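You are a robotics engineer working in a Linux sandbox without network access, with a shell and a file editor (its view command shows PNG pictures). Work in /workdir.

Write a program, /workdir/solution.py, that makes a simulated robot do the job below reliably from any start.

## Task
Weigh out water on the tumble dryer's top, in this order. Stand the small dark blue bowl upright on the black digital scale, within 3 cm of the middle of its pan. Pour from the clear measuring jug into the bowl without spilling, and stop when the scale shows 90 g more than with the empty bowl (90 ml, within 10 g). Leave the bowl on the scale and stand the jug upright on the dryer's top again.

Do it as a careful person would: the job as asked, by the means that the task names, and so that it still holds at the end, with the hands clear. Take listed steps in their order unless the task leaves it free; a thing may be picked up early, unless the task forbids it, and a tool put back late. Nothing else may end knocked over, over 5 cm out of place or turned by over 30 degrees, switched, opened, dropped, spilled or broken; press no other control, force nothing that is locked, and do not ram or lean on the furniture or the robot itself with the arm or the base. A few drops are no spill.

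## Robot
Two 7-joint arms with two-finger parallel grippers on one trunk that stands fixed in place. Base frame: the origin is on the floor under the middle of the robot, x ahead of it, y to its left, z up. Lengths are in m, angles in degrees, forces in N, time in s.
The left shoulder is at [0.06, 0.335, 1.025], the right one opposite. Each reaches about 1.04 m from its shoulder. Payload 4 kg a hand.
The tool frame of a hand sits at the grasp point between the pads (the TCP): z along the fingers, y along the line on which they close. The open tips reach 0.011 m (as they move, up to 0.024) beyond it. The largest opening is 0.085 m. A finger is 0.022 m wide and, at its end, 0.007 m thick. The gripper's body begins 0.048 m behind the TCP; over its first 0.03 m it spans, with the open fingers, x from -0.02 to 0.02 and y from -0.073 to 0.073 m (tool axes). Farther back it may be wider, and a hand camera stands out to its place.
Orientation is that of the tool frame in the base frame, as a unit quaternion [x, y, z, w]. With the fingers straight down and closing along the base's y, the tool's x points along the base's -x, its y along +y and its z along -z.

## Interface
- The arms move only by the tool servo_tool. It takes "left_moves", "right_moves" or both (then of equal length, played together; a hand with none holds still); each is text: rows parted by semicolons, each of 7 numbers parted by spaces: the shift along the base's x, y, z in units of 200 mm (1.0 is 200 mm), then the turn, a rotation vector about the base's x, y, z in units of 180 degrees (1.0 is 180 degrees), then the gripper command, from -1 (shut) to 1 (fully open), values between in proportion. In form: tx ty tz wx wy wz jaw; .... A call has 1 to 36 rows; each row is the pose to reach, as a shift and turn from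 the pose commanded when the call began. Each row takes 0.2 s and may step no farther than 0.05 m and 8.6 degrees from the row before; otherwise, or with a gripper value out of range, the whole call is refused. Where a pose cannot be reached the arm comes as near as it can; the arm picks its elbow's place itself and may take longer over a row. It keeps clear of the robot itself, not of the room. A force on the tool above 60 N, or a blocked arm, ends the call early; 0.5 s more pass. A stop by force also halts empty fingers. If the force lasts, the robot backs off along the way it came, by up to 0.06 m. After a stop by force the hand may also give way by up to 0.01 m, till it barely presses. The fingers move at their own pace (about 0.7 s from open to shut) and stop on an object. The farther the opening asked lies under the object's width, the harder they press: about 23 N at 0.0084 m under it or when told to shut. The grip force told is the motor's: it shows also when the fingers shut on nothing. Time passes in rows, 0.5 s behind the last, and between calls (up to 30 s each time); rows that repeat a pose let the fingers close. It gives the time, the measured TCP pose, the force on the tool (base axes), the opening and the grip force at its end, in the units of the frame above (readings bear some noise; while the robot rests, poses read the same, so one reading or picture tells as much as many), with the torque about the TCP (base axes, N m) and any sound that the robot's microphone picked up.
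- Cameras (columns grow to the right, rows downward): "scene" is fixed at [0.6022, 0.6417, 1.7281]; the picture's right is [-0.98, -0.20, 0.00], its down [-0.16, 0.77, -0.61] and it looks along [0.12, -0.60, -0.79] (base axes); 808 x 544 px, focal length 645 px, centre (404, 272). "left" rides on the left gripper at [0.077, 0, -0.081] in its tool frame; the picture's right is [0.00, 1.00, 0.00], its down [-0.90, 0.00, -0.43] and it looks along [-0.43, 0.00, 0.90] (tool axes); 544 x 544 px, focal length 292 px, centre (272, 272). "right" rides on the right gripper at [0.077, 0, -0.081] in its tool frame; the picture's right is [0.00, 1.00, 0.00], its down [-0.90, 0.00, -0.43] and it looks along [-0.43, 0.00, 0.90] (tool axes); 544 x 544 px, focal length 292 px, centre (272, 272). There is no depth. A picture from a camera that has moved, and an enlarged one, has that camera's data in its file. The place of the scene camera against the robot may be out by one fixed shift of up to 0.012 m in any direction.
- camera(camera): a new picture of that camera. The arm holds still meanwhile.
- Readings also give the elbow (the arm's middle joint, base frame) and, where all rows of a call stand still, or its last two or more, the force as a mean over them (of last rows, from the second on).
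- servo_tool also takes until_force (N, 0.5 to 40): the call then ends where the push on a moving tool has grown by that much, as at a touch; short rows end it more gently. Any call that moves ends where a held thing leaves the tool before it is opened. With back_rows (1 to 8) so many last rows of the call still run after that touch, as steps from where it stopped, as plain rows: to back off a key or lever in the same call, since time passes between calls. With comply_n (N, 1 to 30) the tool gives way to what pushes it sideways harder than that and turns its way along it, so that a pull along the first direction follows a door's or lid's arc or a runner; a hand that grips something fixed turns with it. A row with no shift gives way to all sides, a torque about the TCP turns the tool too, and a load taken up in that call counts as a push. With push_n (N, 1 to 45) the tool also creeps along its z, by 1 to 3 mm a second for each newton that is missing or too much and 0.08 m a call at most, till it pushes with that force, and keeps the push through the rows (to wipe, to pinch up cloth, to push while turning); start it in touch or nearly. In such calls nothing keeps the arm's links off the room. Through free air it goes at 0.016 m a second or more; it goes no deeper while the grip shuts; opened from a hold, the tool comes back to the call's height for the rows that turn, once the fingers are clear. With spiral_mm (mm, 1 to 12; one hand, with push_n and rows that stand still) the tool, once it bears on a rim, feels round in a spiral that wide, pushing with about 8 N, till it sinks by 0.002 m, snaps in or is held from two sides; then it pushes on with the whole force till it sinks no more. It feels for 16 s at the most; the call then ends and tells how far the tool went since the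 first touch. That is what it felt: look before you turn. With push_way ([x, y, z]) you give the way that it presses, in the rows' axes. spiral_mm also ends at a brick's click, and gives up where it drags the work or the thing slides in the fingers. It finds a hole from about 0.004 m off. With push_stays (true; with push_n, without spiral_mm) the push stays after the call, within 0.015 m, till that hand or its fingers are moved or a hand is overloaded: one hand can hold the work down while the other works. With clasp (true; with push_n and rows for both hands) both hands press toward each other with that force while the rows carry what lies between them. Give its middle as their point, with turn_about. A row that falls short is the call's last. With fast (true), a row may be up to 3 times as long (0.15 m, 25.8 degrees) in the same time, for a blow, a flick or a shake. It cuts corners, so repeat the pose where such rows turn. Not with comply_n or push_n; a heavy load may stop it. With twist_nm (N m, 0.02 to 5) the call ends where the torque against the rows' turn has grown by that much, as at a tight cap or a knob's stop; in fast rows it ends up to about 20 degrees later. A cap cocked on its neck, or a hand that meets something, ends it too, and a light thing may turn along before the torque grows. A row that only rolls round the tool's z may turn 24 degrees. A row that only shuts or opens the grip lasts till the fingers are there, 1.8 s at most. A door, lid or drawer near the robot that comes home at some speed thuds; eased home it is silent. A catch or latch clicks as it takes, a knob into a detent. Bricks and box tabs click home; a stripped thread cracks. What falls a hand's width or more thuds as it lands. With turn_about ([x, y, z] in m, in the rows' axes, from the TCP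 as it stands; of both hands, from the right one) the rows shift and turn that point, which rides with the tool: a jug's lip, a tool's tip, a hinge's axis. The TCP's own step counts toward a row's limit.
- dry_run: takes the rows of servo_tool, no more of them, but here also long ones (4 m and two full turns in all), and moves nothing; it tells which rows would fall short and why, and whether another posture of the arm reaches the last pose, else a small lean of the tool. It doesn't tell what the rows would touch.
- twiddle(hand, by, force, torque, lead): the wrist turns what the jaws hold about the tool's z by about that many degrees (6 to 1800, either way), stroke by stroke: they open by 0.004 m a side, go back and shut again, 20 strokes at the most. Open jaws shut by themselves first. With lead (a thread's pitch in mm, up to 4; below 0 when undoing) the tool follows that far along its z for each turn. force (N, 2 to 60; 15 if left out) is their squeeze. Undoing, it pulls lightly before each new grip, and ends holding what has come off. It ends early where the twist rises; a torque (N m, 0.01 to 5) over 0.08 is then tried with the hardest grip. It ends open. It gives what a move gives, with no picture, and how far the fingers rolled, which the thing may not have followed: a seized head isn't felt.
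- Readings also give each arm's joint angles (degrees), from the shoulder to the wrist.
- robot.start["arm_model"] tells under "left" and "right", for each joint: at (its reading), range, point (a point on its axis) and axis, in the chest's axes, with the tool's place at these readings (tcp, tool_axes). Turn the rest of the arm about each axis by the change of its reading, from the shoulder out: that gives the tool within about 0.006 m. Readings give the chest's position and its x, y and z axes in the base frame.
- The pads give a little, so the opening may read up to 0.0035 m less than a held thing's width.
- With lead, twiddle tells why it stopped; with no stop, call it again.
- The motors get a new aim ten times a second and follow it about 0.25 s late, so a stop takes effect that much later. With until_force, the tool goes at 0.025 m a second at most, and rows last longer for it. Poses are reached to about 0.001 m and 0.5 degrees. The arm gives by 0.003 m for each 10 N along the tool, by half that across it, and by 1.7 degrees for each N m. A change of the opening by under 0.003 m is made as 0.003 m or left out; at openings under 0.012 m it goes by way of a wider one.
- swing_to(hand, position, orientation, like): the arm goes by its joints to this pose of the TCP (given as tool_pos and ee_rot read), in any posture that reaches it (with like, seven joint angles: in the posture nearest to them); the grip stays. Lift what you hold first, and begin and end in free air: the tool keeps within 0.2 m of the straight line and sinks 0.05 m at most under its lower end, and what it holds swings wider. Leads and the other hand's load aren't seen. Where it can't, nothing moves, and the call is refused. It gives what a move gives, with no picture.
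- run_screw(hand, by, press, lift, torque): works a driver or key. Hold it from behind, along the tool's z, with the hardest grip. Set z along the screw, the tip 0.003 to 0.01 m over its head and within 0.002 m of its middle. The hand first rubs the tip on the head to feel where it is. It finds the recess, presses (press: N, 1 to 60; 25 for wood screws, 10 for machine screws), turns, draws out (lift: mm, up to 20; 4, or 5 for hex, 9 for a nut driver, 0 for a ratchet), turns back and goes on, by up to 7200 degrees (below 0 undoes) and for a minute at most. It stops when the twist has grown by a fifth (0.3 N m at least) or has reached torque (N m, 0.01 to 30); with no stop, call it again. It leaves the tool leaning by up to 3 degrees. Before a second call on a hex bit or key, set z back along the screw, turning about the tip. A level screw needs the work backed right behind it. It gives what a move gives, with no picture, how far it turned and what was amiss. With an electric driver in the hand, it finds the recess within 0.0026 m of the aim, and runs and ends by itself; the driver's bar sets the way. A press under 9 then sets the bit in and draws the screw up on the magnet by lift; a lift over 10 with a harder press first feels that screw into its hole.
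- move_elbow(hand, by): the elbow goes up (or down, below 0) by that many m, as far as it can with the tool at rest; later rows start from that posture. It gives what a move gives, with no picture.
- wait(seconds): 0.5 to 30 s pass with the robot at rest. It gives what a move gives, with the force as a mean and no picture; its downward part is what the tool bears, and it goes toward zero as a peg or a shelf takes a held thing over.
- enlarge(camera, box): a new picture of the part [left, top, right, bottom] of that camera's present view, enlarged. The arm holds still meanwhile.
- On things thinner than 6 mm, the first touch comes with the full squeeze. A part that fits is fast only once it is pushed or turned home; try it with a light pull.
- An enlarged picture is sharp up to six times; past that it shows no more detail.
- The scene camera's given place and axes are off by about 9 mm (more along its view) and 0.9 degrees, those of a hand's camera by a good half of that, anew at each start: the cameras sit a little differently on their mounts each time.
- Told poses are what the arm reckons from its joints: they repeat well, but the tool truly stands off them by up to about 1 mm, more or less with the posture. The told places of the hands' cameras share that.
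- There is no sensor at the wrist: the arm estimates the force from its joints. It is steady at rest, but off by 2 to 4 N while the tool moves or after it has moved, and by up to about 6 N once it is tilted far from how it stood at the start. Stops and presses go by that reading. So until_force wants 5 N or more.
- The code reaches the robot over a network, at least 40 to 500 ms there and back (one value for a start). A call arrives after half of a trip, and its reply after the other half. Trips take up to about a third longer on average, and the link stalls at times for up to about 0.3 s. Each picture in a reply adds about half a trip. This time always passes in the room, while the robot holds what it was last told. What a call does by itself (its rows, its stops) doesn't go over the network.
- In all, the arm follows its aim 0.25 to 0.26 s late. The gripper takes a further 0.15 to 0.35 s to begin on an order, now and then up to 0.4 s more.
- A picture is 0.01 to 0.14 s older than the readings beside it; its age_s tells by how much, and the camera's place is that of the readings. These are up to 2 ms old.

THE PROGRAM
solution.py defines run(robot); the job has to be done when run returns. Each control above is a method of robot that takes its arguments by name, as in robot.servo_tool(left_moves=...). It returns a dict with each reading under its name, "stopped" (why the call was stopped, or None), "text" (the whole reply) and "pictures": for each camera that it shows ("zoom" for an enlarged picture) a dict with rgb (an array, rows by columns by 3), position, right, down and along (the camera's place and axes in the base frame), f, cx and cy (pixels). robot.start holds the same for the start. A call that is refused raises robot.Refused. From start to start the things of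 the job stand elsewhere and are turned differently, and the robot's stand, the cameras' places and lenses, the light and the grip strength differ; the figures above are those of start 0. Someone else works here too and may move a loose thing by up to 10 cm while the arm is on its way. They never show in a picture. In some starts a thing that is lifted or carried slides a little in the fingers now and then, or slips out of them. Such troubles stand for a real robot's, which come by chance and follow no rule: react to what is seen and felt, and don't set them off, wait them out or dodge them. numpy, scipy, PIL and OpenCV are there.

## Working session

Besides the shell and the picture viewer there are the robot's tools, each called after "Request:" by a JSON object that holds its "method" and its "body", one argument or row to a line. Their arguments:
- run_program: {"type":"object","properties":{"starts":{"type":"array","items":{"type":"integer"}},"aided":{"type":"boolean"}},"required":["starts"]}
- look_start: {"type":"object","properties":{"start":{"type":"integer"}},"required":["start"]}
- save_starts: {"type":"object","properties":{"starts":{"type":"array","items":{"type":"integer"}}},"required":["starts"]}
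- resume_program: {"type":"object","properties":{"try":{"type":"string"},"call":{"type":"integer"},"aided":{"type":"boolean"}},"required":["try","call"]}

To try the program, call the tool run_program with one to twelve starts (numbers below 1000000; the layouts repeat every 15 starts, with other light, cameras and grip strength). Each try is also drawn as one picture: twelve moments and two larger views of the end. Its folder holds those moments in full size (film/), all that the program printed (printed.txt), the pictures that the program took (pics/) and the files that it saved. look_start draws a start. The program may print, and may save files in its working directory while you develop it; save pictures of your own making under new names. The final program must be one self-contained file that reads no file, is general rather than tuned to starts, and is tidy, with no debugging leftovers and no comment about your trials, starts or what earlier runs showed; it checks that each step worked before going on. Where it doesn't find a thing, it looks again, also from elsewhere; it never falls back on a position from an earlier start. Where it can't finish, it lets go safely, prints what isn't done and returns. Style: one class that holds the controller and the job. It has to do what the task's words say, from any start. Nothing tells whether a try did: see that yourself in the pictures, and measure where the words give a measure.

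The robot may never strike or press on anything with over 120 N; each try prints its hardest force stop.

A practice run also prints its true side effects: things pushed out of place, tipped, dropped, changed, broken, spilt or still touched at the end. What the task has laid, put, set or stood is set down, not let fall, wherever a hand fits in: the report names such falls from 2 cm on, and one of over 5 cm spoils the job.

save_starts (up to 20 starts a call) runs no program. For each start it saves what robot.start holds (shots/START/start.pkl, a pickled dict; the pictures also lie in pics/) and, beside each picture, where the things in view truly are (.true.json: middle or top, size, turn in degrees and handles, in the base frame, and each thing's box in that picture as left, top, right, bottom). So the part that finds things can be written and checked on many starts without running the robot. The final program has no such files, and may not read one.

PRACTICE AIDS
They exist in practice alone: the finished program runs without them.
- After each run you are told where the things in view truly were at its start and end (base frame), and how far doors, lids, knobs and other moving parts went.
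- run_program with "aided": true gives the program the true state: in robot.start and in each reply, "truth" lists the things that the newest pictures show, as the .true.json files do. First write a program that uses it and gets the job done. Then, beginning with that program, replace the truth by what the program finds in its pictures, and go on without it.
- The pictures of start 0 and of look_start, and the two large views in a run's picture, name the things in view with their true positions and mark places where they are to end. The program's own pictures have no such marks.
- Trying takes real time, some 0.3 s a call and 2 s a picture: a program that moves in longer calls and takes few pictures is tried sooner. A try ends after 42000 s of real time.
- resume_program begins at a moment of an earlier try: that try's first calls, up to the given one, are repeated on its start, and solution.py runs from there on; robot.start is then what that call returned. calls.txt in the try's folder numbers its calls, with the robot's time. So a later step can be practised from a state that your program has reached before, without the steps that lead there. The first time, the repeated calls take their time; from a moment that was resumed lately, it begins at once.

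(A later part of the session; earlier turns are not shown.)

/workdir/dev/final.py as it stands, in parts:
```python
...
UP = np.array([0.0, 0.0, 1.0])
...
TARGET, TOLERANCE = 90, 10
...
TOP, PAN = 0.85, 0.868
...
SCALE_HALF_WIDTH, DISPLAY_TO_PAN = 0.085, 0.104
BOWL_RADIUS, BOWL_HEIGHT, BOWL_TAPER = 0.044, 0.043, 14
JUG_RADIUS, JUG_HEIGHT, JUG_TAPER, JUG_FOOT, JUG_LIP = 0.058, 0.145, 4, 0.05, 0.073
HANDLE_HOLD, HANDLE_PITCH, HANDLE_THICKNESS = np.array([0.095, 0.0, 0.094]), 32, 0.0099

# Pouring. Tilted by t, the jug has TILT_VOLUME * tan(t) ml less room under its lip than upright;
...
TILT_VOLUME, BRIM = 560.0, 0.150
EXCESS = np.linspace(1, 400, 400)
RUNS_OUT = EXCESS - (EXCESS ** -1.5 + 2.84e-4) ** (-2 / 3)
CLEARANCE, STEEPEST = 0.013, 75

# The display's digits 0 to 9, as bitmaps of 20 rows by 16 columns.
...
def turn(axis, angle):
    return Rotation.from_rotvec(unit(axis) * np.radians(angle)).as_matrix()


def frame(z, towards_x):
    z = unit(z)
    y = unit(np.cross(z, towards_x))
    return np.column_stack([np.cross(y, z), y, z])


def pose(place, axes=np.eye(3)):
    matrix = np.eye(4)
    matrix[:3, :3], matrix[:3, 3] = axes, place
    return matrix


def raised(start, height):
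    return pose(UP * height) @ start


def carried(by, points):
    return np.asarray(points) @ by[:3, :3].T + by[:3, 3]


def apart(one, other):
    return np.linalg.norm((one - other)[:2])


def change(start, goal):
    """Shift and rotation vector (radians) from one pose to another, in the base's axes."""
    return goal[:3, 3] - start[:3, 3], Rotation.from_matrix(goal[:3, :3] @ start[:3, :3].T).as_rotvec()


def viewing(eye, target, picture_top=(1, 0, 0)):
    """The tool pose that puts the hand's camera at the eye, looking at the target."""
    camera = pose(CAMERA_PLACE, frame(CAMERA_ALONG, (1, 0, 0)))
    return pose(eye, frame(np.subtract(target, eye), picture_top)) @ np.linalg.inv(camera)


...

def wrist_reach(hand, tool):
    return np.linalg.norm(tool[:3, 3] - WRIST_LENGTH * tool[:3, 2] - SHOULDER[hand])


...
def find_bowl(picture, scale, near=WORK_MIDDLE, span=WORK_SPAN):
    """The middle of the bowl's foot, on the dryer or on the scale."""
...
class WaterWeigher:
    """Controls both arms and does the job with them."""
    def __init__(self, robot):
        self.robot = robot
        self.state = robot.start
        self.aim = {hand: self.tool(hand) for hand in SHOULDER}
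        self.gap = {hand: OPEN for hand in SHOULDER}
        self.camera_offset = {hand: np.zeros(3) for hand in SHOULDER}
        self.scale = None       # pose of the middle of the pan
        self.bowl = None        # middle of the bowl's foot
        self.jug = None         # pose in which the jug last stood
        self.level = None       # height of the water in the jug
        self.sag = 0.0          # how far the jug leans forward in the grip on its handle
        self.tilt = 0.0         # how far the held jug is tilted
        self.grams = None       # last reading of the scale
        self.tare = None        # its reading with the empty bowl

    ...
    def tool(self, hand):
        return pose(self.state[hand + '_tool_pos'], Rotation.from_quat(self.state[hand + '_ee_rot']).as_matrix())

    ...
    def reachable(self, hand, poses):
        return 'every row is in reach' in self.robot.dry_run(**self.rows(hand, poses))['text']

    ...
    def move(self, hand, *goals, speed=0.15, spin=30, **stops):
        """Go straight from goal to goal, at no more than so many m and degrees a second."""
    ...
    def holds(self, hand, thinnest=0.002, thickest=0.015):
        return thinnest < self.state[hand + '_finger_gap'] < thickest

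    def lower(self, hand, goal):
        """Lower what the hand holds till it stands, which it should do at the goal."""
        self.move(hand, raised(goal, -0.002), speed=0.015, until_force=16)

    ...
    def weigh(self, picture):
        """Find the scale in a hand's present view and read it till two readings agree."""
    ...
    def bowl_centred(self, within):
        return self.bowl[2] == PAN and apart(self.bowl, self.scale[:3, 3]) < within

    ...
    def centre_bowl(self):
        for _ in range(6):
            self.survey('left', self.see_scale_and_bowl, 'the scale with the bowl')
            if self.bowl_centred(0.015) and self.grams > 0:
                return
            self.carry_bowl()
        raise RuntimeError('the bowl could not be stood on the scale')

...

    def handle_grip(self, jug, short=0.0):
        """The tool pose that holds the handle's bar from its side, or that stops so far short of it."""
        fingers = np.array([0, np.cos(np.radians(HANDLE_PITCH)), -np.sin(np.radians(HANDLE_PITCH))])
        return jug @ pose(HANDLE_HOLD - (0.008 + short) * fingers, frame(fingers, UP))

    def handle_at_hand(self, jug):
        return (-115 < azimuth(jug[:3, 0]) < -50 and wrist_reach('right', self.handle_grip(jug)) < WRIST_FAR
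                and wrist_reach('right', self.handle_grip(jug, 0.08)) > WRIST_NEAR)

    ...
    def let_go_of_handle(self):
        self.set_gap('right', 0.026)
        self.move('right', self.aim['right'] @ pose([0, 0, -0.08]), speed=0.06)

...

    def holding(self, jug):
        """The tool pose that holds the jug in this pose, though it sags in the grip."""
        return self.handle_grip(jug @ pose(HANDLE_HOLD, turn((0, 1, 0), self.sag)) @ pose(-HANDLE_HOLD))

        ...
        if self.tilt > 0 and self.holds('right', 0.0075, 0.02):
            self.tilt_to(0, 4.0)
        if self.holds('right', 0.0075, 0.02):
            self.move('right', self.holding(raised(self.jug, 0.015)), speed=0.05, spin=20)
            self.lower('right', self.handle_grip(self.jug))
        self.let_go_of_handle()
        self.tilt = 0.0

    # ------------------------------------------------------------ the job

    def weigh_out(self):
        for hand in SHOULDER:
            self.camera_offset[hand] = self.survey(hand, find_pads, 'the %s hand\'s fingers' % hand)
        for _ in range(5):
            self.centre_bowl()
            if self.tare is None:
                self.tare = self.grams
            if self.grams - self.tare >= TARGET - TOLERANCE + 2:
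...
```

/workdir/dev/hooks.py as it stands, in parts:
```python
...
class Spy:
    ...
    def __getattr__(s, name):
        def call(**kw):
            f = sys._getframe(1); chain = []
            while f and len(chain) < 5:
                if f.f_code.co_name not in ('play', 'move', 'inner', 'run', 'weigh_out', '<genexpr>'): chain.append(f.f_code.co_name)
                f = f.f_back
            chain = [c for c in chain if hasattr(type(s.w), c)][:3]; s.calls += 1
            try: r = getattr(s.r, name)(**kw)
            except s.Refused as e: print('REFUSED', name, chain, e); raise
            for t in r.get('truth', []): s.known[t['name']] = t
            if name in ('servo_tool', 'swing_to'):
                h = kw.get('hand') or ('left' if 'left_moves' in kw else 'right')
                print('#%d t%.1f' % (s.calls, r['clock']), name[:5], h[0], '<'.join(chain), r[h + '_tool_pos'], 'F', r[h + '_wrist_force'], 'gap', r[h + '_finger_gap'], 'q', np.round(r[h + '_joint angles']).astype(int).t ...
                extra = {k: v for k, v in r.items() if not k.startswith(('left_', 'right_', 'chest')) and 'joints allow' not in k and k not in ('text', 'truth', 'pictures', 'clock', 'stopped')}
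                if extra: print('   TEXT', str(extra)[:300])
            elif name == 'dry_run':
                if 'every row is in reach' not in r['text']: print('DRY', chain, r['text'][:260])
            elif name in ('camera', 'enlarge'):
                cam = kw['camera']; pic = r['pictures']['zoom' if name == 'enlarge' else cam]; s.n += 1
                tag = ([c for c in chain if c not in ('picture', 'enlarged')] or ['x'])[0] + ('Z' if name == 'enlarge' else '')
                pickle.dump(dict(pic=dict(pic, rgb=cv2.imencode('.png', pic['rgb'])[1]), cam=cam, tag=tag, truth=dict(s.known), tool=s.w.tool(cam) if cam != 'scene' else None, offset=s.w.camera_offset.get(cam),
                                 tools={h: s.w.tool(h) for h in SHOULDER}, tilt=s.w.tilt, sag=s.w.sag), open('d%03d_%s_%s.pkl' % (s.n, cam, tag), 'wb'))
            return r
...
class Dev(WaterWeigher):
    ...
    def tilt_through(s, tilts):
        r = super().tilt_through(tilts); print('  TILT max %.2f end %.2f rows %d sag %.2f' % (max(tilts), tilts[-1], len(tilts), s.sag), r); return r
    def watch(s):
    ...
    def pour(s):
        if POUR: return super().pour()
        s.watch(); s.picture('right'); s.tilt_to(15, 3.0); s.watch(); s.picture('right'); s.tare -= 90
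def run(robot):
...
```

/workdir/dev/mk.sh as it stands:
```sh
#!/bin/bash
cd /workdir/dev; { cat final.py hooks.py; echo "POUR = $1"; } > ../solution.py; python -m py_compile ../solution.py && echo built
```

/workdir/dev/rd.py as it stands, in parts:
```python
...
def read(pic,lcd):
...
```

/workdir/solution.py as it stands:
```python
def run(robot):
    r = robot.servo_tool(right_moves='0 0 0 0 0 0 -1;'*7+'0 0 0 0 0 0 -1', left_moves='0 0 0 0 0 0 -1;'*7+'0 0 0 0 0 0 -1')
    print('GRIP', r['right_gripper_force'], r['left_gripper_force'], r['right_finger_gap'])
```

Request:
{"method": "run_program", "body": {
  "starts": [44,37,31,38,45,46,47,48,49,50,51,52],
  "aided": true
}}

```text
start 44: the program ran to its end; ended at 3 s after 1 calls; force stops 0; side effects: none; picture: runs/018_start44/film.png
truly, at the start (base frame, m): lather bowl middle [0.985, 0.159, 0.871], turned -9.0 degrees; powder scale pan top [0.768, 0.07, 0.868], turned -90.0 degrees; water jug middle [0.801, -0.182, 0.922], turned -89.0 degrees; tumble dryer top top [0.882, 0.05, 0.85], turned -90.0 degrees; powder scale tare button middle [0.664, 0.015, 0.869], slid to -0.0 (shut 0.0, open 0.002); tumble dryer power button middle [0.591, -0.1, 0.76], slid to -0.0 (shut 0.0, open 0.002); tumble dryer start button middle [0.591, -0.205, 0.76], slid to -0.0 (shut 0.0, open 0.002); tumble dryer program dial middle [0.583, 0.055, 0.776], turned to 0.0 degrees (shut 0.0, open 315.0)
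truly, at the end (base frame, m): lather bowl middle [0.985, 0.159, 0.871], turned -9.0 degrees; powder scale pan top [0.768, 0.07, 0.868], turned -90.0 degrees; water jug middle [0.801, -0.182, 0.922], turned -89.0 degrees; tumble dryer top top [0.882, 0.05, 0.85], turned -90.0 degrees; powder scale tare button middle [0.664, 0.015, 0.869], slid to -0.0 (shut 0.0, open 0.002); tumble dryer power button middle [0.591, -0.1, 0.76], slid to -0.0 (shut 0.0, open 0.002); tumble dryer start button middle [0.591, -0.205, 0.76], slid to -0.0 (shut 0.0, open 0.002); tumble dryer program dial middle [0.583, 0.055, 0.776], turned to 0.0 degrees (shut 0.0, open 315.0)
truly, parts that move: powder scale tare button slides from 0 (shut) to 2 (open) mm: -0 at the start, -0 to -0 on the way, -0 at the end; tumble dryer power button slides from 0 (shut) to 2 (open) mm: -0 at the start, -0 to -0 on the way, -0 at the end; tumble dryer start button slides from 0 (shut) to 2 (open) mm: -0 at the start, -0 to -0 on the way, -0 at the end; tumble dryer program dial turns from 0 (shut) to 315 (open) degrees: 0 at the start, 0 to 0 on the way, 0 at the end
GRIP 16.9 17.7 0.0

start 37: the program ran to its end; ended at 3 s after 1 calls; force stops 0; side effects: none; picture: runs/018_start37/film.png
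truly, at the start (base frame, m): lather bowl middle [0.813, 0.2, 0.871], turned 153.0 degrees; powder scale pan top [0.718, 0.02, 0.868], turned -90.0 degrees; water jug middle [0.664, -0.235, 0.922], turned -16.0 degrees; tumble dryer top top [0.832, 0.0, 0.85], turned -90.0 degrees; powder scale tare button middle [0.614, -0.035, 0.869], slid to -0.0 (shut 0.0, open 0.002); tumble dryer power button middle [0.541, -0.15, 0.76], slid to -0.0 (shut 0.0, open 0.002); tumble dryer start button middle [0.541, -0.255, 0.76], slid to -0.0 (shut 0.0, open 0.002); tumble dryer program dial middle [0.533, 0.005, 0.776], turned to 0.0 degrees (shut 0.0, open 315.0); powder scale middle [0.7, 0.02, 0.859], turned -90.0 degrees
truly, at the end (base frame, m): lather bowl middle [0.813, 0.2, 0.871], turned 153.0 degrees; powder scale pan top [0.718, 0.02, 0.868], turned -90.0 degrees; water jug middle [0.664, -0.235, 0.922], turned -16.0 degrees; tumble dryer top top [0.832, 0.0, 0.85], turned -90.0 degrees; powder scale tare button middle [0.614, -0.035, 0.869], slid to -0.0 (shut 0.0, open 0.002); tumble dryer power button middle [0.541, -0.15, 0.76], slid to -0.0 (shut 0.0, open 0.002); tumble dryer start button middle [0.541, -0.255, 0.76], slid to -0.0 (shut 0.0, open 0.002); tumble dryer program dial middle [0.533, 0.005, 0.776], turned to 0.0 degrees (shut 0.0, open 315.0); powder scale middle [0.7, 0.02, 0.859], turned -90.0 degrees
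truly, parts that move: powder scale tare button slides from 0 (shut) to 2 (open) mm: -0 at the start, -0 to -0 on the way, -0 at the end; tumble dryer power button slides from 0 (shut) to 2 (open) mm: -0 at the start, -0 to -0 on the way, -0 at the end; tumble dryer start button slides from 0 (shut) to 2 (open) mm: -0 at the start, -0 to -0 on the way, -0 at the end; tumble dryer program dial turns from 0 (shut) to 315 (open) degrees: 0 at the start, 0 to 0 on the way, 0 at the end
GRIP 19.1 18.2 0.0

start 31: the program ran to its end; ended at 3 s after 1 calls; force stops 0; side effects: none; picture: runs/018_start31/film.png
truly, at the start (base frame, m): lather bowl middle [0.695, 0.184, 0.871], turned -60.0 degrees; powder scale pan top [0.768, 0.02, 0.868], turned -90.0 degrees; water jug middle [0.686, -0.235, 0.922], turned -84.0 degrees; tumble dryer top top [0.882, 0.0, 0.85], turned -90.0 degrees; powder scale tare button middle [0.664, -0.035, 0.869], slid to -0.0 (shut 0.0, open 0.002); tumble dryer program dial middle [0.583, 0.005, 0.776], turned to 0.0 degrees (shut 0.0, open 315.0); tumble dryer water tank middle [0.665, 0.188, 0.768], slid to 0.0 (shut 0.0, open 0.2)
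truly, at the end (base frame, m): lather bowl middle [0.695, 0.184, 0.871], turned -60.0 degrees; powder scale pan top [0.768, 0.02, 0.868], turned -90.0 degrees; water jug middle [0.686, -0.235, 0.922], turned -84.0 degrees; tumble dryer top top [0.882, 0.0, 0.85], turned -90.0 degrees; powder scale tare button middle [0.664, -0.035, 0.869], slid to -0.0 (shut 0.0, open 0.002); tumble dryer program dial middle [0.583, 0.005, 0.776], turned to 0.0 degrees (shut 0.0, open 315.0); tumble dryer water tank middle [0.665, 0.188, 0.768], slid to 0.0 (shut 0.0, open 0.2)
truly, parts that move: powder scale tare button slides from 0 (shut) to 2 (open) mm: -0 at the start, -0 to -0 on the way, -0 at the end; tumble dryer program dial turns from 0 (shut) to 315 (open) degrees: 0 at the start, 0 to 0 on the way, 0 at the end; tumble dryer water tank slides from 0 (shut) to 200 (open) mm: 0 at the start, 0 to 0 on the way, 0 at the end
GRIP 28.7 28.8 0.0

start 38: the program ran to its end; ended at 3 s after 1 calls; force stops 0; side effects: none; picture: runs/018_start38/film.png
truly, at the start (base frame, m): lather bowl middle [0.888, 0.2, 0.871], turned -174.0 degrees; powder scale pan top [0.718, 0.07, 0.868], turned -90.0 degrees; water jug middle [0.758, -0.137, 0.922], turned -77.0 degrees; tumble dryer top top [0.832, 0.05, 0.85], turned -90.0 degrees; powder scale tare button middle [0.614, 0.015, 0.869], slid to -0.0 (shut 0.0, open 0.002); tumble dryer start button middle [0.541, -0.205, 0.76], slid to -0.0 (shut 0.0, open 0.002); tumble dryer power button middle [0.541, -0.1, 0.76], slid to -0.0 (shut 0.0, open 0.002); tumble dryer program dial middle [0.533, 0.055, 0.776], turned to 0.0 degrees (shut 0.0, open 315.0); vinegar bowl middle [0.69, -0.41, 0.876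], turned -90.0 degrees; powder scale middle [0.7, 0.07, 0.859], turned -90.0 degrees
truly, at the end (base frame, m): lather bowl middle [0.888, 0.2, 0.871], turned -174.0 degrees; powder scale pan top [0.718, 0.07, 0.868], turned -90.0 degrees; water jug middle [0.758, -0.137, 0.922], turned -77.0 degrees; tumble dryer top top [0.832, 0.05, 0.85], turned -90.0 degrees; powder scale tare button middle [0.614, 0.015, 0.869], slid to -0.0 (shut 0.0, open 0.002); tumble dryer start button middle [0.541, -0.205, 0.76], slid to -0.0 (shut 0.0, open 0.002); tumble dryer power button middle [0.541, -0.1, 0.76], slid to -0.0 (shut 0.0, open 0.002); tumble dryer program dial middle [0.533, 0.055, 0.776], turned to 0.0 degrees (shut 0.0, open 315.0); vinegar bowl middle [0.69, -0.41, 0.876], turned -90.0 degrees; powder scale middle [0.7, 0.07, 0.859], turned -90.0 degrees
truly, parts that move: powder scale tare button slides from 0 (shut) to 2 (open) mm: -0 at the start, -0 to -0 on the way, -0 at the end; tumble dryer start button slides from 0 (shut) to 2 (open) mm: -0 at the start, -0 to -0 on the way, -0 at the end; tumble dryer power button slides from 0 (shut) to 2 (open) mm: -0 at the start, -0 to -0 on the way, -0 at the end; tumble dryer program dial turns from 0 (shut) to 315 (open) degrees: 0 at the start, 0 to 0 on the way, 0 at the end
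GRIP 27.4 30.7 0.0

start 45: the program ran to its end; ended at 3 s after 1 calls; force stops 0; side effects: none; picture: runs/018_start45/film.png
truly, at the start (base frame, m): lather bowl middle [0.884, 0.25, 0.871], turned -145.0 degrees; powder scale pan top [0.768, 0.07, 0.868], turned -90.0 degrees; water jug middle [0.741, -0.163, 0.922], turned 62.0 degrees; tumble dryer top top [0.882, 0.05, 0.85], turned -90.0 degrees; powder scale tare button middle [0.664, 0.015, 0.869], slid to -0.0 (shut 0.0, open 0.002); tumble dryer power button middle [0.591, -0.1, 0.76], slid to -0.0 (shut 0.0, open 0.002); tumble dryer start button middle [0.591, -0.205, 0.76], slid to -0.0 (shut 0.0, open 0.002); tumble dryer program dial middle [0.583, 0.055, 0.776], turned to 0.0 degrees (shut 0.0, open 315.0); powder scale middle [0.75, 0.07, 0.859], turned -90.0 degrees
truly, at the end (base frame, m): lather bowl middle [0.884, 0.25, 0.871], turned -145.0 degrees; powder scale pan top [0.768, 0.07, 0.868], turned -90.0 degrees; water jug middle [0.741, -0.163, 0.922], turned 62.0 degrees; tumble dryer top top [0.882, 0.05, 0.85], turned -90.0 degrees; powder scale tare button middle [0.664, 0.015, 0.869], slid to -0.0 (shut 0.0, open 0.002); tumble dryer power button middle [0.591, -0.1, 0.76], slid to -0.0 (shut 0.0, open 0.002); tumble dryer start button middle [0.591, -0.205, 0.76], slid to -0.0 (shut 0.0, open 0.002); tumble dryer program dial middle [0.583, 0.055, 0.776], turned to 0.0 degrees (shut 0.0, open 315.0); powder scale middle [0.75, 0.07, 0.859], turned -90.0 degrees
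truly, parts that move: powder scale tare button slides from 0 (shut) to 2 (open) mm: -0 at the start, -0 to -0 on the way, -0 at the end; tumble dryer power button slides from 0 (shut) to 2 (open) mm: -0 at the start, -0 to -0 on the way, -0 at the end; tumble dryer start button slides from 0 (shut) to 2 (open) mm: -0 at the start, -0 to -0 on the way, -0 at the end; tumble dryer program dial turns from 0 (shut) to 315 (open) degrees: 0 at the start, 0 to 0 on the way, 0 at the end
GRIP 32.7 32.4 0.0

start 46: the program ran to its end; ended at 3 s after 1 calls; force stops 0; side effects: none; picture: runs/018_start46/film.png
truly, at the start (base frame, m): lather bowl middle [0.695, 0.184, 0.871], turned -60.0 degrees; powder scale pan top [0.768, 0.02, 0.868], turned -90.0 degrees; water jug middle [0.686, -0.235, 0.922], turned -84.0 degrees; tumble dryer top top [0.882, 0.0, 0.85], turned -90.0 degrees; powder scale tare button middle [0.664, -0.035, 0.869], slid to -0.0 (shut 0.0, open 0.002); tumble dryer power button middle [0.591, -0.15, 0.76], slid to -0.0 (shut 0.0, open 0.002); tumble dryer start button middle [0.591, -0.255, 0.76], slid to -0.0 (shut 0.0, open 0.002); tumble dryer program dial middle [0.583, 0.005, 0.776], turned to 0.0 degrees (shut 0.0, open 315.0); powder scale middle [0.75, 0.02, 0.859], turned -90.0 degrees
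truly, at the end (base frame, m): lather bowl middle [0.695, 0.184, 0.871], turned -60.0 degrees; powder scale pan top [0.768, 0.02, 0.868], turned -90.0 degrees; water jug middle [0.686, -0.235, 0.922], turned -84.0 degrees; tumble dryer top top [0.882, 0.0, 0.85], turned -90.0 degrees; powder scale tare button middle [0.664, -0.035, 0.869], slid to -0.0 (shut 0.0, open 0.002); tumble dryer power button middle [0.591, -0.15, 0.76], slid to -0.0 (shut 0.0, open 0.002); tumble dryer start button middle [0.591, -0.255, 0.76], slid to -0.0 (shut 0.0, open 0.002); tumble dryer program dial middle [0.583, 0.005, 0.776], turned to 0.0 degrees (shut 0.0, open 315.0); powder scale middle [0.75, 0.02, 0.859], turned -90.0 degrees
truly, parts that move: powder scale tare button slides from 0 (shut) to 2 (open) mm: -0 at the start, -0 to -0 on the way, -0 at the end; tumble dryer power button slides from 0 (shut) to 2 (open) mm: -0 at the start, -0 to -0 on the way, -0 at the end; tumble dryer start button slides from 0 (shut) to 2 (open) mm: -0 at the start, -0 to -0 on the way, -0 at the end; tumble dryer program dial turns from 0 (shut) to 315 (open) degrees: 0 at the start, 0 to 0 on the way, 0 at the end
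GRIP 30.3 21.9 0.0

start 47: the program ran to its end; ended at 3 s after 1 calls; force stops 0; side effects: none; picture: runs/018_start47/film.png
truly, at the start (base frame, m): lather bowl middle [0.674, 0.222, 0.871], turned 96.0 degrees; powder scale pan top [0.768, 0.07, 0.868], turned -90.0 degrees; water jug middle [0.711, -0.178, 0.922], turned 94.0 degrees; tumble dryer top top [0.882, 0.05, 0.85], turned -90.0 degrees; powder scale tare button middle [0.664, 0.015, 0.869], slid to -0.0 (shut 0.0, open 0.002); tumble dryer start button middle [0.591, -0.205, 0.76], slid to -0.0 (shut 0.0, open 0.002); tumble dryer power button middle [0.591, -0.1, 0.76], slid to -0.0 (shut 0.0, open 0.002); tumble dryer program dial middle [0.583, 0.055, 0.776], turned to 0.0 degrees (shut 0.0, open 315.0)
truly, at the end (base frame, m): lather bowl middle [0.674, 0.222, 0.871], turned 96.0 degrees; powder scale pan top [0.768, 0.07, 0.868], turned -90.0 degrees; water jug middle [0.711, -0.178, 0.922], turned 94.0 degrees; tumble dryer top top [0.882, 0.05, 0.85], turned -90.0 degrees; powder scale tare button middle [0.664, 0.015, 0.869], slid to -0.0 (shut 0.0, open 0.002); tumble dryer start button middle [0.591, -0.205, 0.76], slid to -0.0 (shut 0.0, open 0.002); tumble dryer power button middle [0.591, -0.1, 0.76], slid to -0.0 (shut 0.0, open 0.002); tumble dryer program dial middle [0.583, 0.055, 0.776], turned to 0.0 degrees (shut 0.0, open 315.0)
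truly, parts that move: powder scale tare button slides from 0 (shut) to 2 (open) mm: -0 at the start, -0 to -0 on the way, -0 at the end; tumble dryer start button slides from 0 (shut) to 2 (open) mm: -0 at the start, -0 to -0 on the way, -0 at the end; tumble dryer power button slides from 0 (shut) to 2 (open) mm: -0 at the start, -0 to -0 on the way, -0 at the end; tumble dryer program dial turns from 0 (shut) to 315 (open) degrees: 0 at the start, 0 to 0 on the way, 0 at the end
GRIP 20.2 17.9 0.0

start 48: the program ran to its end; ended at 3 s after 1 calls; force stops 0; side effects: none; picture: runs/018_start48/film.png
truly, at the start (base frame, m): lather bowl middle [0.859, 0.158, 0.871], turned 59.0 degrees; powder scale pan top [0.768, -0.03, 0.868], turned -90.0 degrees; water jug middle [0.766, -0.252, 0.922], turned -167.0 degrees; tumble dryer top top [0.882, -0.05, 0.85], turned -90.0 degrees; powder scale tare button middle [0.664, -0.085, 0.869], slid to -0.0 (shut 0.0, open 0.002); tumble dryer program dial middle [0.583, -0.045, 0.776], turned to 0.0 degrees (shut 0.0, open 315.0); tumble dryer power button middle [0.591, -0.2, 0.76], slid to -0.0 (shut 0.0, open 0.002); tumble dryer start button middle [0.591, -0.305, 0.76], slid to -0.0 (shut 0.0, open 0.002); powder scale middle [0.75, -0.03, 0.859], turned -90.0 degrees; tumble dryer water tank middle [0.665, 0.138, 0.768], slid to 0.0 (shut 0.0, open 0.2)
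truly, at the end (base frame, m): lather bowl middle [0.859, 0.158, 0.871], turned 59.0 degrees; powder scale pan top [0.768, -0.03, 0.868], turned -90.0 degrees; water jug middle [0.766, -0.252, 0.922], turned -167.0 degrees; tumble dryer top top [0.882, -0.05, 0.85], turned -90.0 degrees; powder scale tare button middle [0.664, -0.085, 0.869], slid to -0.0 (shut 0.0, open 0.002); tumble dryer program dial middle [0.583, -0.045, 0.776], turned to 0.0 degrees (shut 0.0, open 315.0); tumble dryer power button middle [0.591, -0.2, 0.76], slid to -0.0 (shut 0.0, open 0.002); tumble dryer start button middle [0.591, -0.305, 0.76], slid to -0.0 (shut 0.0, open 0.002); powder scale middle [0.75, -0.03, 0.859], turned -90.0 degrees; tumble dryer water tank middle [0.665, 0.138, 0.768], slid to 0.0 (shut 0.0, open 0.2)
truly, parts that move: powder scale tare button slides from 0 (shut) to 2 (open) mm: -0 at the start, -0 to -0 on the way, -0 at the end; tumble dryer program dial turns from 0 (shut) to 315 (open) degrees: 0 at the start, 0 to 0 on the way, 0 at the end; tumble dryer power button slides from 0 (shut) to 2 (open) mm: -0 at the start, -0 to -0 on the way, -0 at the end; tumble dryer start button slides from 0 (shut) to 2 (open) mm: -0 at the start, -0 to -0 on the way, -0 at the end; tumble dryer water tank slides from 0 (shut) to 200 (open) mm: 0 at the start, 0 to 0 on the way, 0 at the end
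GRIP 29.4 30.3 0.0

start 49: the program ran to its end; ended at 3 s after 1 calls; force stops 0; side effects: none; picture: runs/018_start49/film.png
truly, at the start (base frame, m): lather bowl middle [0.833, 0.22, 0.871], turned -9.0 degrees; powder scale pan top [0.768, 0.07, 0.868], turned -90.0 degrees; water jug middle [0.789, -0.174, 0.922], turned -149.0 degrees; tumble dryer top top [0.882, 0.05, 0.85], turned -90.0 degrees; powder scale tare button middle [0.664, 0.015, 0.869], slid to -0.0 (shut 0.0, open 0.002); tumble dryer power button middle [0.591, -0.1, 0.76], slid to -0.0 (shut 0.0, open 0.002); tumble dryer start button middle [0.591, -0.205, 0.76], slid to -0.0 (shut 0.0, open 0.002); tumble dryer program dial middle [0.583, 0.055, 0.776], turned to 0.0 degrees (shut 0.0, open 315.0)
truly, at the end (base frame, m): lather bowl middle [0.833, 0.22, 0.871], turned -9.0 degrees; powder scale pan top [0.768, 0.07, 0.868], turned -90.0 degrees; water jug middle [0.789, -0.174, 0.922], turned -149.0 degrees; tumble dryer top top [0.882, 0.05, 0.85], turned -90.0 degrees; powder scale tare button middle [0.664, 0.015, 0.869], slid to -0.0 (shut 0.0, open 0.002); tumble dryer power button middle [0.591, -0.1, 0.76], slid to -0.0 (shut 0.0, open 0.002); tumble dryer start button middle [0.591, -0.205, 0.76], slid to -0.0 (shut 0.0, open 0.002); tumble dryer program dial middle [0.583, 0.055, 0.776], turned to 0.0 degrees (shut 0.0, open 315.0)
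truly, parts that move: powder scale tare button slides from 0 (shut) to 2 (open) mm: -0 at the start, -0 to -0 on the way, -0 at the end; tumble dryer power button slides from 0 (shut) to 2 (open) mm: -0 at the start, -0 to -0 on the way, -0 at the end; tumble dryer start button slides from 0 (shut) to 2 (open) mm: -0 at the start, -0 to -0 on the way, -0 at the end; tumble dryer program dial turns from 0 (shut) to 315 (open) degrees: 0 at the start, 0 to 0 on the way, 0 at the end
GRIP 23.7 26.2 0.0

start 50: the program ran to its end; ended at 3 s after 1 calls; force stops 0; side effects: none; picture: runs/018_start50/film.png
truly, at the start (base frame, m): lather bowl middle [0.595, 0.187, 0.871], turned 29.0 degrees; powder scale pan top [0.718, -0.03, 0.868], turned -90.0 degrees; water jug middle [0.654, -0.209, 0.922], turned -176.0 degrees; tumble dryer top top [0.832, -0.05, 0.85], turned -90.0 degrees; powder scale tare button middle [0.614, -0.085, 0.869], slid to -0.0 (shut 0.0, open 0.002); tumble dryer program dial middle [0.533, -0.045, 0.776], turned to 0.0 degrees (shut 0.0, open 315.0); tumble dryer power button middle [0.541, -0.2, 0.76], slid to -0.0 (shut 0.0, open 0.002); powder scale middle [0.7, -0.03, 0.859], turned -90.0 degrees; tumble dryer start button middle [0.541, -0.305, 0.76], slid to -0.0 (shut 0.0, open 0.002)
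truly, at the end (base frame, m): lather bowl middle [0.595, 0.187, 0.871], turned 29.0 degrees; powder scale pan top [0.718, -0.03, 0.868], turned -90.0 degrees; water jug middle [0.654, -0.209, 0.922], turned -176.0 degrees; tumble dryer top top [0.832, -0.05, 0.85], turned -90.0 degrees; powder scale tare button middle [0.614, -0.085, 0.869], slid to -0.0 (shut 0.0, open 0.002); tumble dryer program dial middle [0.533, -0.045, 0.776], turned to 0.0 degrees (shut 0.0, open 315.0); tumble dryer power button middle [0.541, -0.2, 0.76], slid to -0.0 (shut 0.0, open 0.002); powder scale middle [0.7, -0.03, 0.859], turned -90.0 degrees; tumble dryer start button middle [0.541, -0.305, 0.76], slid to -0.0 (shut 0.0, open 0.002)
truly, parts that move: powder scale tare button slides from 0 (shut) to 2 (open) mm: -0 at the start, -0 to -0 on the way, -0 at the end; tumble dryer program dial turns from 0 (shut) to 315 (open) degrees: 0 at the start, 0 to 0 on the way, 0 at the end; tumble dryer power button slides from 0 (shut) to 2 (open) mm: -0 at the start, -0 to -0 on the way, -0 at the end; tumble dryer start button slides from 0 (shut) to 2 (open) mm: -0 at the start, -0 to -0 on the way, -0 at the end
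GRIP 17.8 19.0 0.0

start 51: the program ran to its end; ended at 4 s after 1 calls; force stops 0; side effects: none; picture: runs/018_start51/film.png
truly, at the start (base frame, m): lather bowl middle [0.845, 0.205, 0.871], turned -120.0 degrees; powder scale pan top [0.818, 0.02, 0.868], turned -90.0 degrees; water jug middle [0.805, -0.2, 0.922], turned -150.0 degrees; tumble dryer top top [0.932, 0.0, 0.85], turned -90.0 degrees
truly, at the end (base frame, m): lather bowl middle [0.845, 0.205, 0.871], turned -120.0 degrees; powder scale pan top [0.818, 0.02, 0.868], turned -90.0 degrees; water jug middle [0.805, -0.2, 0.922], turned -150.0 degrees; tumble dryer top top [0.932, 0.0, 0.85], turned -90.0 degrees
GRIP 27.7 27.0 0.0

start 52: the program ran to its end; ended at 3 s after 1 calls; force stops 0; side effects: none; picture: runs/018_start52/film.png
truly, at the start (base frame, m): lather bowl middle [0.813, 0.2, 0.871], turned 153.0 degrees; powder scale pan top [0.718, 0.02, 0.868], turned -90.0 degrees; water jug middle [0.664, -0.235, 0.922], turned -16.0 degrees; tumble dryer top top [0.832, 0.0, 0.85], turned -90.0 degrees; powder scale tare button middle [0.614, -0.035, 0.869], slid to -0.0 (shut 0.0, open 0.002); tumble dryer water tank middle [0.615, 0.188, 0.768], slid to 0.0 (shut 0.0, open 0.2); tumble dryer program dial middle [0.533, 0.005, 0.776], turned to 0.0 degrees (shut 0.0, open 315.0); powder scale middle [0.7, 0.02, 0.859], turned -90.0 degrees
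truly, at the end (base frame, m): lather bowl middle [0.813, 0.2, 0.871], turned 153.0 degrees; powder scale pan top [0.718, 0.02, 0.868], turned -90.0 degrees; water jug middle [0.664, -0.235, 0.922], turned -16.0 degrees; tumble dryer top top [0.832, 0.0, 0.85], turned -90.0 degrees; powder scale tare button middle [0.614, -0.035, 0.869], slid to -0.0 (shut 0.0, open 0.002); tumble dryer water tank middle [0.615, 0.188, 0.768], slid to 0.0 (shut 0.0, open 0.2); tumble dryer program dial middle [0.533, 0.005, 0.776], turned to 0.0 degrees (shut 0.0, open 315.0); powder scale middle [0.7, 0.02, 0.859], turned -90.0 degrees
truly, parts that move: powder scale tare button slides from 0 (shut) to 2 (open) mm: -0 at the start, -0 to -0 on the way, -0 at the end; tumble dryer water tank slides from 0 (shut) to 200 (open) mm: 0 at the start, 0 to 0 on the way, 0 at the end; tumble dryer program dial turns from 0 (shut) to 315 (open) degrees: 0 at the start, 0 to 0 on the way, 0 at the end
GRIP 33.9 35.6 0.0
```

```bash
cd /workdir; cp dev/final.py dev/final_v1.py; python - <<'E'
import re
s=open('dev/final.py').read()
def rep(a,b):
    global s
    assert s.count(a)==1,(s.count(a),a)
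    s=s.replace(a,b)
rep("HANDLE_HOLD, HANDLE_PITCH, HANDLE_THICKNESS = np.array([0.095, 0.0, 0.094]), 32, 0.0099\n",
    "HANDLE_HOLD, HANDLE_PITCH, HANDLE_SAG = np.array([0.095, 0.0, 0.094]), 32, 3\n")
rep("CLEARANCE, STEEPEST = 0.013, 75\n","CLEARANCE, CARRYING_TILT, STEEPEST = 0.013, 15, 75\n")
rep('''def wrist_reach(hand, tool):''','''def handle_grip(jug, short=0.0):
    """The tool pose that holds the handle's bar from its side, or that stops so far short of it."""
    fingers = np.array([0, np.cos(np.radians(HANDLE_PITCH)), -np.sin(np.radians(HANDLE_PITCH))])
    return jug @ pose(HANDLE_HOLD - (0.008 + short) * fingers, frame(fingers, UP))


def tipped(jug, tilt, about=(-JUG_FOOT, 0, 0)):
    """The jug's pose when it leans towards its spout, about one of its points."""
    return jug @ pose(about, turn((0, 1, 0), -tilt)) @ pose(np.negative(about))


def holding(jug):
    """The tool pose that bears the jug in this pose, though it sags in the grip."""
    return handle_grip(tipped(jug, -HANDLE_SAG, HANDLE_HOLD))


def pouring(bowl, scale, tilt):
    """The tool pose at this tilt: the jug leans over its foot's edge, which stays beside the scale,
    till its lip is over the bowl's middle; its wall just clears the dryer, the scale and the bowl."""
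    way = scale[:3, 1]
    axes = turn(np.cross(UP, way), tilt) @ frame(UP, -way)
    lip = np.array([-JUG_LIP, 0, JUG_HEIGHT])
    wall = axes @ (lip - [-JUG_FOOT, 0, 0])
    run, rise = wall @ way, wall[2]
    edge = (bowl - scale[:3, 3]) @ way + SCALE_HALF_WIDTH
    short = max(0, edge + 0.022 - run)
    height = max(TOP + rise, PAN + (edge - short) * rise / run, PAN + BOWL_HEIGHT + (BOWL_RADIUS - short) * rise / run)
    place = np.r_[(bowl - short * way)[:2], height + CLEARANCE]
    return holding(pose(place - axes @ lip, axes))


def wrist_reach(hand, tool):''')
rep('''        self.sag = 0.0          # how far the jug leans forward in the grip on its handle
''','''        self.station = None     # the bowl and the scale as they stood when the jug was lifted
''')
# remove the methods that became helpers
a=s.index("    def handle_grip(self, jug, short=0.0):"); b=s.index("    def handle_at_hand")
s=s[:a]+s[b:]
s=s.replace("self.handle_grip(","handle_grip(")
a=s.index("    def holding(self, jug):"); b=s.index("    # ------------------------------------------------------------ the job\n")
s=s[:a]+'''    # ------------------------------------------------------------ pouring

    def holds_jug(self):
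        return self.holds('right', 0.0075, 0.02)

    def brimming_tilt(self):
        return np.degrees(np.arctan((BRIM - self.level) / JUG_LIP))

    def carrying_tilt(self):
        """A slight lean, well short of spilling, takes leverage off the fingers."""
        return min(CARRYING_TILT, self.brimming_tilt() / 2)

    def tilt_through(self, tilts):
        """Tilt the jug to each of these angles, one a row; tell whether all went well."""
        done = self.move('right', *[pouring(*self.station, tilt) for tilt in tilts])
        self.tilt = tilts[-1]
        if not done:
            jug = self.tool('right') @ np.linalg.inv(holding(np.eye(4)))
            self.tilt = np.degrees(np.arccos(min(1, jug[2, 2])))
        return done and self.holds_jug()

    def tilt_to(self, tilt, step):
        return self.tilt_through(np.linspace(self.tilt, tilt, int(abs(tilt - self.tilt) / step) + 2)[1:])

    def watch(self):
        """Read the scale from the left, and tell whether the bowl is seen on the middle of the pan."""
        for eye in ((-0.12, 0.20, 0.24), (-0.07, 0.24, 0.22), (-0.16, 0.24, 0.27)):
            goal = viewing(carried(self.scale, eye), carried(self.scale, (-0.06, 0, 0.01)))
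            if apart(self.aim['left'][:3, 3], goal[:3, 3]) > 0.02:
                self.move('left', goal)
            picture = self.picture('left')
            if self.weigh(picture) is not None:
                bowl = find_bowl(picture, self.scale, self.scale[:3, 3], 0.13)
                if bowl is not None:
                    self.bowl = bowl
                    return self.bowl_centred(0.027)
        return False

    def bowl_under_lip(self):
        return self.watch() and apart(self.bowl, self.station[0]) < 0.012

    def lift_jug(self):
        """Lift the jug and bring it to the scale's side; tell whether it came along."""
        self.station, tilt = (self.bowl, self.scale), self.carrying_tilt()
        path = [holding(raised(tipped(self.jug, tilt), 0.015))]
        path += [pouring(*self.station, angle) for angle in np.linspace(tilt, 60, 6)]
        if not self.reachable('right', path):
            raise RuntimeError('the arm cannot tilt the jug over the bowl')
        self.tilt = tilt
        return (self.move('right', path[0], speed=0.03, spin=8) and self.holds_jug()
                and self.move('right', path[1], speed=0.05, spin=20) and self.holds_jug())

    def pour(self):
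        """Pour in short dips, each sized by what the scale showed the one before to bring."""
        room = TILT_VOLUME * np.tan(np.radians(self.brimming_tilt()))
        if not (self.tilt_to(self.brimming_tilt() - 4, 3.0) and self.bowl_under_lip()):
            return
        for dip in range(10):
            before, missing = self.grams, self.tare + TARGET - self.grams
            if missing <= 5:
                return
            portion = min(missing, 17) if dip == 0 else missing if missing <= 30 else min(45, 0.65 * missing)
            tilt = np.degrees(np.arctan((room + np.interp(portion, RUNS_OUT, EXCESS)) / TILT_VOLUME))
            if tilt > STEEPEST:
                raise RuntimeError('no more water comes from the jug')
            down = np.linspace(self.tilt, tilt, max(4, int(np.ceil((tilt - self.tilt) / 2.2))) + 1)[1:]
            if not (self.tilt_through([*down, *[tilt] * 6, tilt - 3.5, tilt - 7]) and self.bowl_under_lip()):
                return
            brought = max(0, self.grams - before)
            excess = np.interp(max(brought, 2), RUNS_OUT, EXCESS)
            room = TILT_VOLUME * np.tan(np.radians(tilt)) - excess + brought

    def stand_jug(self):
        """Take the jug back to where it stood, right it, set it down and let go."""
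        tilt = self.carrying_tilt()
        if self.tilt > tilt and self.holds_jug():
            self.tilt_to(tilt, 4.0)
        if self.tilt > 0 and self.holds_jug():
            way_back = [holding(raised(tipped(self.jug, angle), 0.015)) for angle in (tilt, 0)]
            self.move('right', *way_back, speed=0.05, spin=15)
            self.lower('right', handle_grip(self.jug))
        self.let_go_of_handle()
        self.tilt = 0.0

'''+s[b:]
rep("if self.bowl_centred(0.015) and self.grams > 0:","if self.bowl_centred(0.015 if self.tare is None else 0.023) and self.grams > 0:")
open('dev/final.py','w').write(s)
h=open('dev/hooks.py').read()
h=h.replace(", sag=s.w.sag","").replace("rows %d sag %.2f' % (max(tilts), tilts[-1], len(tilts), s.sag)","rows %d' % (max(tilts), tilts[-1], len(tilts))")
h=h.replace("s.watch(); s.picture('right'); s.tilt_to(15, 3.0); s.watch(); s.picture('right'); s.tare -= 90","s.watch(); s.picture('right'); s.tilt_to(35, 3.0); s.bowl_under_lip(); s.picture('right'); s.tare -= 90")
open('dev/hooks.py','w').write(h)
E
python - <<'E'
import sys; sys.path.insert(0,'/workdir/dev')
import numpy as np, final as F, final_v1 as V
class R: start={h+k:v for h in('left','right') for k,v in(('_tool_pos',[0,0,0]),('_ee_rot',[0,0,0,1]))}
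w=V.WaterWeigher(R); w.scale=F.pose([.77,.02,.868],F.turn(F.UP,2)); w.bowl=np.array([.772,.024,.868]); w.sag=3
for t in (0,15,40,52): print(np.abs(w.pouring(t)-F.pouring(w.bowl,w.scale,t)).max())
jug=F.pose([.8,-.2,.85],F.turn(F.UP,-90)); j=F.tipped(jug,15); print(F.carried(j,[[-.05,0,0],[.05,0,0],[-.073,0,.145]]).round(3))
for a,b in((39,41.2),(48.5,45),(45,41)): 
    sh,ro=F.change(F.pouring(w.bowl,w.scale,a),F.pouring(w.bowl,w.scale,b)); print(np.linalg.norm(sh),np.degrees(np.linalg.norm(ro)))
E
awk 'length>120' dev/final.py; python -m pyflakes dev/final.py 2>&1 | head; dev/mk.sh False
```

```text
0.0
0.0
0.0
0.0
[[ 0.8   -0.15   0.85 ]
 [ 0.8   -0.247  0.876]
 [ 0.8   -0.09   0.984]]
0.006612878102556092 2.199999999999997
0.00757793128849643 3.5000000000000036
0.00812175936476752 3.9999999999999987
python3.13: No module named pyflakes
built
```

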